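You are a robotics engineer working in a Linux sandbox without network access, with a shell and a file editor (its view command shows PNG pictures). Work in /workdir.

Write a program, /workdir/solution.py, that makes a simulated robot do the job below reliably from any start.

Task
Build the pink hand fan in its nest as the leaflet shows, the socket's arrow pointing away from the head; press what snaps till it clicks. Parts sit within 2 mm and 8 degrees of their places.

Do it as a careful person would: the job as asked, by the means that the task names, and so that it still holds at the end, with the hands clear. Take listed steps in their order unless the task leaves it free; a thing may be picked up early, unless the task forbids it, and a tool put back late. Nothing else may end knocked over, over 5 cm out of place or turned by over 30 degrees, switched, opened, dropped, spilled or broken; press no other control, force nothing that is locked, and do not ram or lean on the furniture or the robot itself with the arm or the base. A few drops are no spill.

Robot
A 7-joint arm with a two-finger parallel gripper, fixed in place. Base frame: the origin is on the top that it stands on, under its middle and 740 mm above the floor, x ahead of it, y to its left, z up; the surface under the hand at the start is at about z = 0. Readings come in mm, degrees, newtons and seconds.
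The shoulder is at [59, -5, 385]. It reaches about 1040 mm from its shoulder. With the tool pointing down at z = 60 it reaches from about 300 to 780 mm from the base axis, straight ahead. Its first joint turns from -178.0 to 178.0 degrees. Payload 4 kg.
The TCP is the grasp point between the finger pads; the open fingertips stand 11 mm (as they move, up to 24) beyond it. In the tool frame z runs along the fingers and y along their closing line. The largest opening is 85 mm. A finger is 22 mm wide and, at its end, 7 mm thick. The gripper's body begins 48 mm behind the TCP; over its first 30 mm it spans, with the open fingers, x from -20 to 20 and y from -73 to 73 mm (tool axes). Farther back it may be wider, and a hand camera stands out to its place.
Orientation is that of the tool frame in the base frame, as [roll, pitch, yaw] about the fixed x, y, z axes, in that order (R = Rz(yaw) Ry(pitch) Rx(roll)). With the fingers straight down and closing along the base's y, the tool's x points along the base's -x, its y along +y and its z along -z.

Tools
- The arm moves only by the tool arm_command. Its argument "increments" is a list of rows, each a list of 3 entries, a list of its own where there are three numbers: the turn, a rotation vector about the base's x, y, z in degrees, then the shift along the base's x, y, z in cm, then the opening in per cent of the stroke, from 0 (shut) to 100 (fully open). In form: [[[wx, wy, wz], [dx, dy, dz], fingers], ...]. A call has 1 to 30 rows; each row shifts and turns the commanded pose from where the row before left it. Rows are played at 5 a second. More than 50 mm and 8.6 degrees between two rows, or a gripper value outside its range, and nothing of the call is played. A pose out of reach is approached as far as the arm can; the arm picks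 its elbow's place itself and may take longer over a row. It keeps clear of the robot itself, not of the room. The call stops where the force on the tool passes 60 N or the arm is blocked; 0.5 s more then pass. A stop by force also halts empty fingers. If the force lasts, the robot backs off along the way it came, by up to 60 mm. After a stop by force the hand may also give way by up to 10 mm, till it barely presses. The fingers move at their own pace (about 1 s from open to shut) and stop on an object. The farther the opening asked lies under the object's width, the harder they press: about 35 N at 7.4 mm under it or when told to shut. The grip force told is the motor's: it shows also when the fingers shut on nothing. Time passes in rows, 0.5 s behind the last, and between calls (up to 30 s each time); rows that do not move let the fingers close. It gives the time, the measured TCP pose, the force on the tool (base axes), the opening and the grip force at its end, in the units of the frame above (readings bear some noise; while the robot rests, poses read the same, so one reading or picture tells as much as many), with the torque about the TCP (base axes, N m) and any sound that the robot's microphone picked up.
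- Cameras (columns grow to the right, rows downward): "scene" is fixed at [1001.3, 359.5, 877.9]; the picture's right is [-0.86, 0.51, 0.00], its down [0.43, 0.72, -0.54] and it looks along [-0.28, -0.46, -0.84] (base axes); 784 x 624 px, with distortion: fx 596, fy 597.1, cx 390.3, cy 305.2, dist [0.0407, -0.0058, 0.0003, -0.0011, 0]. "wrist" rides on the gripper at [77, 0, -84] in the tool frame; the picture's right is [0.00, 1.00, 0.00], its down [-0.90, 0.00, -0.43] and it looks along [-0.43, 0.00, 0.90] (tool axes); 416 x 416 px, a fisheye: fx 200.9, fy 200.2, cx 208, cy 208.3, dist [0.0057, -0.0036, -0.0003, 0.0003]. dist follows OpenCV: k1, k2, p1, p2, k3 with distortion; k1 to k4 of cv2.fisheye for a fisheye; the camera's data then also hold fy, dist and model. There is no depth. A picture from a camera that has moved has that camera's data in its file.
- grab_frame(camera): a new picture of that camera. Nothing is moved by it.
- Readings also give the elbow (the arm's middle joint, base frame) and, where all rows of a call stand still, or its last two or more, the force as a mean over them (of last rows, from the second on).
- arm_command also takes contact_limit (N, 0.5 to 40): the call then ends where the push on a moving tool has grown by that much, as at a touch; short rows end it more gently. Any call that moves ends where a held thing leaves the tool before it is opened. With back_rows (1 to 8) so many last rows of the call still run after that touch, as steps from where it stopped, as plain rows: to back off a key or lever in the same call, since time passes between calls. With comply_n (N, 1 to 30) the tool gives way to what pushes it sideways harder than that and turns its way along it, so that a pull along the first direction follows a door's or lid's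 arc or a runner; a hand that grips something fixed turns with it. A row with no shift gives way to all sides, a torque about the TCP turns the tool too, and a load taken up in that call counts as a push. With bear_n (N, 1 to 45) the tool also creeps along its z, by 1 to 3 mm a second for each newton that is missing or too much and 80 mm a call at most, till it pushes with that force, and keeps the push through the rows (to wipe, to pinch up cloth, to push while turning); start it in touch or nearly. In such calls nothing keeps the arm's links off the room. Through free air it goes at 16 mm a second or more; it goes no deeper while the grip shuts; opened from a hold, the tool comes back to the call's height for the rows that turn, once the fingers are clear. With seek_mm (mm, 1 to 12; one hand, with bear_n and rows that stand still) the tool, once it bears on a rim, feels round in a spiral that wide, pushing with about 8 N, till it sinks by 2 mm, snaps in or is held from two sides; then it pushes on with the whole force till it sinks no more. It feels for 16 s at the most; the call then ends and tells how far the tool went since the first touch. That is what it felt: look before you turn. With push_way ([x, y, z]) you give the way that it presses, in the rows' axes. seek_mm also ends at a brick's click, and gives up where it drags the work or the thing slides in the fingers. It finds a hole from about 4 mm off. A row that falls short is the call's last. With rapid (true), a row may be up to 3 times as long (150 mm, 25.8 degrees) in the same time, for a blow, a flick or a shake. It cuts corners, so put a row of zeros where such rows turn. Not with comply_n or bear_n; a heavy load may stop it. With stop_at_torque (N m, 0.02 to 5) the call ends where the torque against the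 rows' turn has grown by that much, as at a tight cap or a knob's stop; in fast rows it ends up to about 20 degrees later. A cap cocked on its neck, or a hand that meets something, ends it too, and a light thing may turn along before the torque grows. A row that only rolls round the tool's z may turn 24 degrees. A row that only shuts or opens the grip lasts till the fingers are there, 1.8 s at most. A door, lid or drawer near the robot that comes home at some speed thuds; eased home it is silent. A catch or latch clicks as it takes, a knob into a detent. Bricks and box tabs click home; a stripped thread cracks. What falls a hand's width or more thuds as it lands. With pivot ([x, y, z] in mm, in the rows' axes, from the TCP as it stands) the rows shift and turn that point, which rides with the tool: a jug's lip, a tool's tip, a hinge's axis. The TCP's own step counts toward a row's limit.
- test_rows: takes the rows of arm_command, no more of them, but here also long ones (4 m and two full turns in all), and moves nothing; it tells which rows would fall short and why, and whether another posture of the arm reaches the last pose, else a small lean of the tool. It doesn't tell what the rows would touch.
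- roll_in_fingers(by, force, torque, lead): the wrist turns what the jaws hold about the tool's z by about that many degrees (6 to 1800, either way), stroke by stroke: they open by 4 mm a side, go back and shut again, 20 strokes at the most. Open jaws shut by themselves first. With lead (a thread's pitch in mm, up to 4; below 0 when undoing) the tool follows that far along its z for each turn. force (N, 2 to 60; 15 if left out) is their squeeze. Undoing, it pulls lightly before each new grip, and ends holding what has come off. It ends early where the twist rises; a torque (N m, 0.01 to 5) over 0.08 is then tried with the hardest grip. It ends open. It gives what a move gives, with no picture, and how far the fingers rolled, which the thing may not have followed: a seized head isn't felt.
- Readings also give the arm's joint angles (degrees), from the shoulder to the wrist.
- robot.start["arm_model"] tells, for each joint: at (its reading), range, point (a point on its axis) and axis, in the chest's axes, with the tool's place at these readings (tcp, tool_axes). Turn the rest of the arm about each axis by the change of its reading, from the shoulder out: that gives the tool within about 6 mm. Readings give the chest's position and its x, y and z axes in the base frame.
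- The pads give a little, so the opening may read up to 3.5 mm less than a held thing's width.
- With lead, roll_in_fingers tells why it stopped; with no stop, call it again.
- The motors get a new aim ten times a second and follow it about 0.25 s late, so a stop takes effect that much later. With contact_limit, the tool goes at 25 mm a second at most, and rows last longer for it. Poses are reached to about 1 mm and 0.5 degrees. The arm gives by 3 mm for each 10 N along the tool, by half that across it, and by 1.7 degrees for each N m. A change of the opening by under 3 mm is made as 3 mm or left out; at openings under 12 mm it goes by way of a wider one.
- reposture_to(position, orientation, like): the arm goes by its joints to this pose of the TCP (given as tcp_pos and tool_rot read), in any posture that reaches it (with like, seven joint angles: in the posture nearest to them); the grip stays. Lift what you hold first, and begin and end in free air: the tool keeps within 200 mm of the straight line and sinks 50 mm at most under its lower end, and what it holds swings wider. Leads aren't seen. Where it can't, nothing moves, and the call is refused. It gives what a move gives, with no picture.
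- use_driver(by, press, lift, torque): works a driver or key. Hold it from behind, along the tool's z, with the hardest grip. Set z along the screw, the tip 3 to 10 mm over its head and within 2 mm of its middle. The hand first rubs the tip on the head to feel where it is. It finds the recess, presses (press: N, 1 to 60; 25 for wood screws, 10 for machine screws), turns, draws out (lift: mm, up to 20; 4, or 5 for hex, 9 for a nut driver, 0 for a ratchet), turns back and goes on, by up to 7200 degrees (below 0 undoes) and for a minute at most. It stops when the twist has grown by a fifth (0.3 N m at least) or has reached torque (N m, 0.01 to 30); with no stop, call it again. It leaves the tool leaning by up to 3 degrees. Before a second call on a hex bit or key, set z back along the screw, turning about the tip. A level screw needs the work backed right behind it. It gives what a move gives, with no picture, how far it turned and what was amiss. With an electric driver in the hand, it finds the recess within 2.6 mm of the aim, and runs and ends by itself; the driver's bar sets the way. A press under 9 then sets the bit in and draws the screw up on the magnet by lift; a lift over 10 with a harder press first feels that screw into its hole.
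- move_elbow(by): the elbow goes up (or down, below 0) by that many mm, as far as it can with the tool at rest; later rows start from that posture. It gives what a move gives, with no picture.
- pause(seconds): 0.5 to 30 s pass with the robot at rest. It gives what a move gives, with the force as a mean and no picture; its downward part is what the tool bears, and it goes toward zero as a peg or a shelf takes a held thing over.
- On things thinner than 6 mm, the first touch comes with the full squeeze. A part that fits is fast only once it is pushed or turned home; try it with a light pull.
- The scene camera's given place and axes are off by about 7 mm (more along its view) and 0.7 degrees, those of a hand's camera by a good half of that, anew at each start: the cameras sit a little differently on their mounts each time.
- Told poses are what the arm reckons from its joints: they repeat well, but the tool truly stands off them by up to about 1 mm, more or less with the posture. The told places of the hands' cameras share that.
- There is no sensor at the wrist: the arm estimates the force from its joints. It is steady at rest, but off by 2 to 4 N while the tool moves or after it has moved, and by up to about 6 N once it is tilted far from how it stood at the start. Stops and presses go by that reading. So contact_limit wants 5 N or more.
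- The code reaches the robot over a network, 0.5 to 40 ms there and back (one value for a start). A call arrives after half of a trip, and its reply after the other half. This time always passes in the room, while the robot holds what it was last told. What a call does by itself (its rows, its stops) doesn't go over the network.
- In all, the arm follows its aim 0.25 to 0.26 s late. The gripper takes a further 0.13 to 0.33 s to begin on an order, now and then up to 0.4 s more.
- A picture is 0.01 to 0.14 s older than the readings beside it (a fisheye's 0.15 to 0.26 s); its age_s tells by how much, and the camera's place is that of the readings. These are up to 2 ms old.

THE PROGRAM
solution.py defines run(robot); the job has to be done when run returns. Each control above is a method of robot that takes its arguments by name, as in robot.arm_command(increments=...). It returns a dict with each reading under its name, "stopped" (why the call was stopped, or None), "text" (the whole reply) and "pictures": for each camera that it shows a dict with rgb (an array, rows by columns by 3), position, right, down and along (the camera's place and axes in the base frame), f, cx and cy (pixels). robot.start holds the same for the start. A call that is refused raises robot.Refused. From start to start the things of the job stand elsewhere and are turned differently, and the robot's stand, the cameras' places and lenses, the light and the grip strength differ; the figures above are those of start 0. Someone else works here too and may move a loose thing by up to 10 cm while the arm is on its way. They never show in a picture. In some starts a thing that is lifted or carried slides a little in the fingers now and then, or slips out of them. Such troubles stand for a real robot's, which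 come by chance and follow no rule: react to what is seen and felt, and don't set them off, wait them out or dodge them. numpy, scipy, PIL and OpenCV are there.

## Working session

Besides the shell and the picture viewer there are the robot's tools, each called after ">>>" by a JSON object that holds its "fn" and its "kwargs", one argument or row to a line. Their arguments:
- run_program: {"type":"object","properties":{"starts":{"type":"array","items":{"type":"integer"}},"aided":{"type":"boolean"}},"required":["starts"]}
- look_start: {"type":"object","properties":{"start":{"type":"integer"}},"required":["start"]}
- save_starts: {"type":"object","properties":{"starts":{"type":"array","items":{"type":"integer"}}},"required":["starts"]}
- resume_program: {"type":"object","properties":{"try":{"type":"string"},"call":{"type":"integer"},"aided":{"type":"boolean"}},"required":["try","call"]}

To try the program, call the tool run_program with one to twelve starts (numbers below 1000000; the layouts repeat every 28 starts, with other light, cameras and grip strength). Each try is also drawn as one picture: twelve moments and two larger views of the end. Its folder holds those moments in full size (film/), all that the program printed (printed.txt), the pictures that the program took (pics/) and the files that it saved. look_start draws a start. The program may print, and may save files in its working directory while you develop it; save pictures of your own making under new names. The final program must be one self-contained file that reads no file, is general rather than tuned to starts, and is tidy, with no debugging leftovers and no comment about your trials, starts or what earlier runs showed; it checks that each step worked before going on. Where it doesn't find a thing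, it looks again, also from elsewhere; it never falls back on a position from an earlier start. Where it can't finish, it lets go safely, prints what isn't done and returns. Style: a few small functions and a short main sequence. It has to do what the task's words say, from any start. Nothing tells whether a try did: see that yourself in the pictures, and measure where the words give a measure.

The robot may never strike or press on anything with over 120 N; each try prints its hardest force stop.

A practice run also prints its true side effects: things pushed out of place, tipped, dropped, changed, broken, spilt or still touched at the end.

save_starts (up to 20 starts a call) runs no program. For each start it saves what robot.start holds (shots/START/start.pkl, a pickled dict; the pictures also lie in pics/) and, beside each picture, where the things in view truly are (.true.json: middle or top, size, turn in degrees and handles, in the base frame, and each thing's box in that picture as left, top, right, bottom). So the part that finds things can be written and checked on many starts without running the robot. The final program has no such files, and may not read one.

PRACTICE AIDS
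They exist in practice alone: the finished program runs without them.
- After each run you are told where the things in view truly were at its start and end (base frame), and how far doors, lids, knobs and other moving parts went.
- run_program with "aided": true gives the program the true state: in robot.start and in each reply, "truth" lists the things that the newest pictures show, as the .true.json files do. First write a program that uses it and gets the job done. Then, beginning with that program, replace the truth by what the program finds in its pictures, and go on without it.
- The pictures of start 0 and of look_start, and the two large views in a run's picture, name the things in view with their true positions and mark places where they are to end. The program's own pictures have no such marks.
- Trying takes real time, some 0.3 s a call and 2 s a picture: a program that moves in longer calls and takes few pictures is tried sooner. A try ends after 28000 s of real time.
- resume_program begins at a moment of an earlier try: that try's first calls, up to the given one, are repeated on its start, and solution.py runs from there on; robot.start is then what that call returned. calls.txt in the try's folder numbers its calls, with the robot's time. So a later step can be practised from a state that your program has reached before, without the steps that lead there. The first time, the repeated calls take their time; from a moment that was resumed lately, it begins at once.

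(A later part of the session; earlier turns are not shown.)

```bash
            self.reading = self.robot.arm_command(increments=rows[i:i + 30], **options)
            if self.reading['stopped'] or 'out of reach' in self.reading['text']:
                self.resync()
                return False
        if any(np.ndim(item) for item in path):
            self.moves = min(self.moves + 1, 6)
            self.aim = self.aim + (self.tcp - self.aim) / self.moves
            slip = (self.rotation * self.aim_rotation.inv()).as_rotvec()
            self.aim_rotation = Rot.from_rotvec(slip / self.moves) * self.aim_rotation
        return True

    def travel(self, goal, height=LOOK_Z, gap=None, rest=3):
        """Goes up, across at that height or more, and down to goal."""
        height = max(height, goal[2], self.pose[2])
        path = [raised(self.pose, to=height)] if height > self.pose[2] + 2 else []
        path += [] if gap is None else [gap]
        path += [raised(goal, to=height)] + ([goal] if goal[2] < height else [])
        return self.move(*path, rest=rest)

    def touch(self, goal, force):
        """Goes slowly to goal till it meets that force. Returns whether something clicked."""
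        self.move(goal, step=4, contact_limit=force)
        return any(word in self.reading['text'].partition('heard')[2] for word in ('snap', 'click'))

    def unwind(self, yaw):
        """Takes the posture with the elbow up and the wrist least twisted."""
        turn = bearing(self.tcp)
        self.reading = self.robot.reposture_to(position=self.tcp.tolist(), orientation=[180, 0, wrap(yaw)],
                                               like=[turn, 40, 0, 80, 0, 60, wrap(yaw - turn)])
        self.resync()

    def look(self):
        view = View(self.robot.grab_frame(camera='wrist')['pictures']['wrist'], self.reading, self.mount, self.gains)
        self.gains = view.gains
        return view

    def look_at(self, point, yaw, z=LOOK_Z, lean=0, setback=CAMERA_AHEAD):
        """A picture with open fingers from above point, or from as near to there as the arm gets."""
        goal = np.array([*(point[:2] - turned([setback, 0], yaw)), z, yaw, lean])
        inward = np.array([*turned([-5, 0], bearing(goal)), 0, 0, 0])
        while not reachable(goal):
            goal += inward if np.linalg.norm(goal[:2]) > 500 else -inward
        if not self.travel(goal, gap=STROKE):
            raise Failed('the hand was stopped on its way: ' + str(self.reading['stopped']))
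        return self.look()


# ---------------------------------------------------------------- the job

class Builder:
    def __init__(self, robot):
        self.robot, self.arm = robot, Arm(robot)
        self.trays, self.overviews = [], []
        self.nest = self.handle = self.head = None   # the frames in which the seats are given
        self.lie = 0.0                               # the yaw of the last part taken that has one

    def find_nest(self):
        """Finds the nest and the trays, and calibrates the wrist camera on the nest."""
        arm, pictures = self.arm, self.robot.start['pictures']
        scene = View(pictures['scene'])
        self.trays = find_trays(scene)
        note('trays', self.trays)
        if not self.trays:
            raise Failed('no tray was found')
        arm.move(raised(arm.pose, to=380))
        middle = np.mean(self.trays, 0)
        view = arm.look_at(middle, arm.pose[3], 380, setback=-CAMERA_AHEAD * 0)
        score, pose = match(view, NEST, middle, 250, 3)
        note('nest', score, pose)
        if score < 0.3:
            raise Failed('the nest was not found')
        arm.look_at(pose, arm.pose[3], 330, setback=0) if False else None
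        arm.unwind(pose[3])
        views = []
        for x, turn, z, lean in ((70, 0, 135, 0), (130, 0, 90, 0), (70, -70, 90, 0), (90, 45, 90, 0), (90, 0, 90, 20)):
            yaw = pose[3] + turn * np.sign(wrap(pose[3] - bearing(pose)))
            views.append(arm.look_at(placed([x, 0, 0], pose), yaw, z, lean))
            if len(views) == 1:
                pose = refine(views, NEST, match(views[0], NEST, pose, 40, 1.5)[1], (0, 1, 2, 3), reaches=(10, 6, 3))[0]
                pose[2] = 0
        self.nest, arm.mount, share = refine(views, NEST, pose, mount=arm.mount, reaches=(12, 8, 5, 3, 2, 1.5))
        note('calibrated', self.nest, arm.mount, share)
        if share < 0.6:
            raise Failed('the nest could not be measured')
        self.handle = self.head = self.nest
        self.lie = self.nest[3]

    def survey(self):
        places = sorted([*self.trays, self.nest[:2]], key=lambda p: -turned(p, -self.nest[3])[0])
        self.overviews = [self.arm.look_at(place, self.nest[3], 150, setback=65) for place in places]

    def inspect(self, part, guess):
        """Looks closely at the place where a part should be. Returns its pose, or None."""
        for _ in range(3):
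            setback = CAMERA_AHEAD if part.plumb else 0
            guess = np.array([*guess[:2], TRAY_FLOOR, self.lie + wrap(guess[3] - self.lie, 180) * bool(part.period)])
            yaw, lean = stance(part, guess, setback)
            view = self.arm.look_at(guess, yaw, LOOK_Z + 10 * (part is HOUSING), lean, setback + 24 * np.sin(np.radians(-lean)))
            pose = locate(view, part, guess, 35, self.lie)
            if pose is None or np.linalg.norm(pose[:2] - guess[:2]) < 15:
                return pose
            guess = pose

    def find(self, part, hint=None):
        pose = None if hint is None else self.inspect(part, hint)
        for attempt in range(3):
            if pose is not None:
                break
            if attempt or not self.overviews:
                self.survey()
            for guess in candidates(self.overviews, part):
                pose = self.inspect(part, guess)
                if pose is not None:
                    break
        if pose is None:
            raise Failed(f'the {part.name} was not found')
        if part.period or part.marks:
            self.lie = pose[3]
        return pose

    def holds(self, part):
        return abs(self.arm.reading['finger_gap'] - part.width) < 2.5

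    def grasp(self, part, pose, yaw, lean, height):
        """Grips a part with the fingertips at that height on it. Returns the true height, or None."""
        arm = self.arm
        hand = hand_at(pose[:3] + [0, 0, height], yaw, lean, part.width)
        above = raised(hand, part.height - height + 5)
        arm.move(raised(hand, to=arm.pose[2]), part.width + 12, above)
        arm.touch(hand, 8)
        if arm.tcp[2] < hand[2] + 2:
            arm.move(0, rest=1)
            note('grasp', part.name, arm.tcp - hand[:3], arm.reading['finger_gap'], arm.reading['ft_force'])
            if abs(arm.reading['finger_gap'] - part.width) < (2.5 if yaw == pose[3] else 4):
                return arm.tip[2] - pose[2]
        arm.move(part.width + 12, raised(arm.pose, to=LOOK_Z))

    def carry(self, part, hand, height, clear):
        """Carries the held part to clear mm above the hand pose. Returns whether it is still held."""
        arm = self.arm
        top = CARRY_Z + height + tip_length(part.width)
        arm.move(raised(arm.pose, 12), step=12)
        arm.travel(raised(hand, clear), top)
        note('carried', part.name, arm.reading['stopped'], arm.reading['finger_gap'])
        return arm.reading['finger_gap'] > part.width - 2.5

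    def let_go(self, part):
        self.arm.move(part.width + 4, raised(self.arm.pose, 15), raised(self.arm.pose, to=max(LOOK_Z, self.arm.pose[2] + 25)), step=20)

    def free_place(self, view, part, pose):
        """A place on the part's tray with room around it, where the hand can stand upright."""
        points = grid(pose, TRAY_FLOOR, 200, 2)
        room = 2 * cv2.distanceTransform(np.uint8(view.colours(points) == 'tray'), cv2.DIST_L2, 5)
        value = np.minimum(room, part.width / 2 + 32) - 0.03 * np.linalg.norm(points[..., :2] - pose[:2], axis=-1)
        out = np.linalg.norm(points[..., :2] - SHOULDER[:2], axis=-1)
        value[(out > WRIST_RANGE[1] - 15) | (out < WRIST_RANGE[0] + 25)] = -99
        best = np.unravel_index(value.argmax(), value.shape)
        note('free place', points[best], room[best])
        return np.array([*points[best], pose[3]])

    def fetch(self, part, pose, yaw, lean):
        """Brings a part that only a leaning hand reaches to a place within upright reach."""
        tray = min(self.overviews, key=lambda view: np.linalg.norm(view.origin[:2] - pose[:2]))
        place = self.free_place(tray, part, pose)
        height = self.grasp(part, pose, yaw, lean, part.low + 1 + 11 * abs(np.sin(np.radians(lean))))
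        if height is None:
            return pose
        hand = hand_at(place[:3] + [0, 0, height], yaw, lean, part.width)
        if self.carry(part, hand, height, 6):
            self.arm.touch(raised(hand, -3), 6)
            self.let_go(part)
        return place

    def seat(self, part):
        frame = self.head if part.seat[0] == HEAD_X else self.handle
        return np.array([*placed([part.seat[0], 0, part.seat[1]], frame), frame[3]])

    def insert(self, part, hand):
        """Lowers the held part into its seat. Returns whether it went in and whether it clicked."""
        arm = self.arm
        for shift in ((0, 0), (1.2, 0), (-1.2, 0), (0, 1.2), (0, -1.2)):
            goal = hand + [*turned(shift, self.nest[3]), 0, 0, 0]
            if any(shift):
                arm.move(raised(arm.pose, 4), raised(goal, to=arm.pose[2] + 4), step=4)
            clicked = arm.touch(raised(goal, 0 if part.slide else -5), 7)
            note('touch', part.name, arm.tcp - hand[:3], clicked)
            if part.snaps or arm.tcp[2] > hand[2] + 1.5:
                clicked |= arm.touch(raised(goal, 0 if part.slide else -15), 22 if part.snaps else 12)
                note('push', part.name, arm.tcp - hand[:3], clicked)
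            if clicked or arm.tcp[2] < hand[2] + 1.5:
                return True, clicked
        return False, False

    def press(self, part, force):
        """Presses on the seated part with the fingertips. Returns whether it clicked, and how high it stands."""
        arm, seat = self.arm, self.seat(part)
        gap = {RING: 48, HOUSING: 48, GRILLE: 16}.get(part, 0)
        hand = hand_at(seat[:3] + [0, 0, part.height], arm.pose[3], 0, gap)
        arm.travel(raised(hand, 10), hand[2] + 20, gap, 0)
        clicked = arm.touch(raised(hand, -15), force)
        proud = arm.tcp[2] - hand[2]
        note('press', part.name, clicked, proud)
        arm.move(raised(arm.pose, 25))
        return clicked, proud

    def fit(self, part):
        arm, hint = self.arm, None
        for _ in range(5):
            pose = hint = self.find(part, hint)
            yaw, lean = stance(part, pose)
            if abs(lean) > part.lean or (part.period and abs(wrap(yaw - pose[3], 180)) > 1):
                hint = self.fetch(part, pose, yaw, lean)
                continue
            height = self.grasp(part, pose, yaw, lean, max(part.grip, part.low + 11 * abs(np.sin(np.radians(lean)))))
            if height is None:
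                continue
            seat = self.seat(part)
            hand = hand_at(seat[:3] + [0, 0, height + part.slide], seat[3] + yaw - pose[3], lean, part.width)
            if not self.carry(part, hand, height, {HOUSING: 17, MOTOR: 13, COVER: 22, BLOCK: 15, CLIP: 16}.get(part, 12)):
                continue
            note('held', part, arm.look(), height)
            seated, clicked = self.insert(part, hand)
            self.let_go(part)
            if not seated:
                raise Failed(f'the {part.name} did not go in')
            if part.snaps and not clicked and not self.press(part, 35)[0]:
                raise Failed(f'the {part.name} did not click')
            self.check(part)
            return
        raise Failed(f'the {part.name} could not be taken')

    def check(self, part):
        seat = self.seat(part)
        view = self.arm.look_at(seat, seat[3], LOOK_Z + (10 if seat[2] + part.height > 55 else 0), setback=CAMERA_AHEAD if part.plumb else 20)
        pose, _, share = refine([view], part, seat, (0, 1, 3) if part.period else (0, 1), reaches=(3, 2, 1.5))
        note('check', part.name, turned(pose - seat, -seat[3]), share)
        if part is SHELL:
            self.handle = np.array([*pose[:2], 0, pose[3]])
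        if part is HOUSING:
            self.head = np.array([*(pose[:2] - turned([HEAD_X, 0], pose[3])), 0, pose[3]])


def run(robot):
    builder, todo = Builder(robot), list(STEPS)
    try:
        builder.find_nest()
        while todo:
            builder.fit(todo[0])
            todo.pop(0)
        print('The fan is built.')
    except (Failed, robot.Refused) as trouble:
        print(f'Not done, as {trouble}. Still to fit: ' + ', '.join(part.name for part in todo))
    builder.arm.move(raised(builder.arm.pose, to=200))
E
cat > dev/dbg.py <<'E'

import time as _time, pickle as _pickle, traceback as _tb
_LOG=[]; _ROBOT=[None]; _T0=_time.process_time()
def _fmt(a):
    if isinstance(a,Part): return a.name
    if isinstance(a,View): return '<view>'
    if isinstance(a,(float,np.floating)): return f'{a:.2f}'
    if isinstance(a,(np.ndarray,list,tuple)):
        try: return '['+' '.join(f'{v:.1f}' if abs(v)>=100 else f'{v:.2f}' for v in np.ravel(np.array(a,float)))+']'
        except Exception: return str(a)
    return str(a)
_LINES=[]
def note(*a):
    r=_ROBOT[0]; _LINES.append(f'{r.n if r else 0:4d} '+' '.join(_fmt(x) for x in a))
    if r is None: print(_LINES[-1])
    else: r.log.append(('note',r.n,[x.name if isinstance(x,Part) else None if isinstance(x,View) else x for x in a]))
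class _Spy:
    def __init__(s,robot): s._r=robot; s.start=robot.start; s.Refused=robot.Refused; s.n=0; s.log=[]
    def __getattr__(s,name):
        f=getattr(s._r,name)
        def call(**k):
            out=f(**k); s.n+=1
            s.log.append((name,s.n,k,{a:b for a,b in out.items() if a!='pictures'}))
            t=out['text']; st=out['stopped']
            if st and 'by as much as was asked' not in st: note('STOP',st[:200])
            if 'heard' in t: note('HEARD',t.partition('heard')[2].split('\n')[0][:60])
            if 'out of reach' in t: note('REACH')
            return out
        return call
_run=run
def run(robot):
    r=_ROBOT[0]=_Spy(robot)
    try: _run(r)
    except Exception: print(_tb.format_exc()[-900:])
    finally:
        _LINES.append(f'cpu {_time.process_time()-_T0:.0f}')
        open('log.txt','w').write('\n'.join(_LINES)+'\n'); _pickle.dump(r.log,open('log.pkl','wb'))
E
cat > dev/off.py <<'E'
import sys,pickle,json,glob,os,time; sys.path.insert(0,'dev')
exec(open('dev/main.py').read()); exec(open('dev/dbg.py').read())
from mont import label,grid as mgrid,save,load
np.set_printoptions(suppress=True,linewidth=200,precision=2)
def oldview(f,mount):
    p=load(f); return View(p,dict(tcp_pos=p['tcp'],tool_rot=p['rot'],finger_gap=p['gap']),mount,np.ones(3))
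PAL={'':(0,0,0),'table':(0,90,40),'tray':(0,110,255),'pink':(255,150,170),'navy':(70,0,160),'teal':(0,255,230),'green':(90,255,0),'black':(60,60,60),'grey':(220,220,220),'brass':(255,200,0)}
def paint(names):
    im=np.zeros(names.shape+(3,),np.uint8)
    for k,c in PAL.items(): im[names==k]=c
    return im
def topview(v,c,z,half,step):
    P=grid(c,z,half,step); return np.hstack([v.sample(v.project(P)).clip(0,255).astype(np.uint8),paint(v.colours(P))])[::-1]
E
cat > dev/t1.py <<'E'
exec(open('dev/off.py').read())
from c10 import truth
ims=[]
for s in list(range(30))+[32,37]:
    st=load(f'shots/{s}/start.pkl'); v=View(st['pictures']['scene']); tr=find_trays(v); t=time.time()
    m=np.mean(tr,0); sc,pose=match(v,NEST,m,250,3)
    print(s,np.round(tr).tolist(),round(float(sc),2),pose,round(time.time()-t,1))
    if s in (0,4,9,13,20,24): ims.append(topview(v,m,10,480,2))
save('v/a.png',mgrid(ims,2))
E
python dev/t1.py
```

```text
0 [[706.0, 198.0], [618.0, -340.0]] 0.72 [ 662.09 -103.96    0.     90.  ] 0.3
1 [[625.0, 266.0], [577.0, -298.0]] 0.54 [628.14 -48.75   0.    90.  ] 0.3
2 [[638.0, 258.0], [652.0, -289.0]] 0.69 [635.89 -54.32   0.    90.  ] 0.3
3 [[645.0, 174.0], [675.0, -329.0]] 0.73 [722.9  -98.82   0.    90.  ] 0.3
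4 [[738.0, -215.0], [221.0, -288.0]] 0.15 [ 551.39 -305.56    0.     84.  ] 0.3
5 [[596.0, 184.0], [604.0, -352.0]] 0.62 [ 660. -108.    0.   90.] 0.3
6 [[653.0, 277.0], [616.0, -258.0]] 0.76 [670.7  -14.39   0.    90.  ] 0.3
7 [[582.0, 276.0], [615.0, -269.0]] 0.64 [664.92 -17.32   0.    90.  ] 0.3
8 [[675.0, 182.0], [612.0, -351.0]] 0.63 [ 670.46 -111.67    0.     90.  ] 0.3
9 [[334.0, 628.0], [627.0, 201.0]] 0.74 [477.47 387.26   0.   132.  ] 0.3
10 [[633.0, 268.0], [566.0, -252.0]] 0.61 [623.88  -6.67   0.    90.  ] 0.3
11 [[680.0, 207.0], [640.0, -308.0]] 0.57 [711.22 -59.64   0.    90.  ] 0.3
12 [[694.0, 261.0], [662.0, -298.0]] 0.71 [711.38 -63.31   0.    90.  ] 0.3
13 [[637.0, 296.0], [615.0, -261.0]] 0.68 [649.94 -15.53   0.    90.  ] 0.3
14 [[704.0, 186.0], [664.0, -360.0]] 0.57 [ 720.06 -119.76    0.     90.  ] 0.3
15 [[703.0, 190.0], [643.0, -354.0]] 0.56 [ 675.67 -115.31    0.     90.  ] 0.3
16 [[722.0, 278.0], [634.0, -230.0]] 0.71 [686.98   8.79   0.    90.  ] 0.3
17 [[691.0, 118.0], [651.0, -402.0]] 0.72 [ 715.98 -169.06    0.     90.  ] 0.3
18 [[658.0, 162.0], [634.0, -390.0]] 0.53 [ 672.89 -147.14    0.     90.  ] 0.3
19 [[639.0, 268.0], [628.0, -253.0]] 0.74 [660.48 -16.38   0.    90.  ] 0.3
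20 [[728.0, 303.0], [657.0, -221.0]] 0.53 [689.37  13.91   0.    90.  ] 0.3
21 [[608.0, 207.0], [618.0, -308.0]] 0.75 [669.87 -68.64   0.    90.  ] 0.2
22 [[614.0, 225.0], [554.0, -317.0]] 0.61 [613.95 -87.85   0.    90.  ] 0.2
23 [[692.0, 286.0], [604.0, -252.0]] 0.68 [659.61 -19.07   0.    90.  ] 0.2
24 [[642.0, 244.0], [610.0, -316.0]] 0.64 [614. -63.   0.  90.] 0.2
25 [[564.0, 145.0], [611.0, -393.0]] 0.73 [ 620.22 -163.02    0.     90.  ] 0.2
26 [[685.0, 164.0], [614.0, -358.0]] 0.6 [ 670.38 -114.98    0.     90.  ] 0.2
27 [[638.0, 193.0], [543.0, -361.0]] 0.6 [ 620.58 -122.98    0.     90.  ] 0.2
28 [[713.0, 194.0], [625.0, -352.0]] 0.68 [ 671.92 -111.9     0.     90.  ] 0.3
29 [[610.0, 252.0], [559.0, -318.0]] 0.7 [608.26 -72.18   0.    90.  ] 0.3
32 [[740.0, -209.0], [222.0, -275.0]] 0.83 [ 514.09 -241.87    0.    180.  ] 0.3
37 [[326.0, 635.0], [613.0, 211.0]] 0.63 [466.58 398.73   0.   132.  ] 0.2
```

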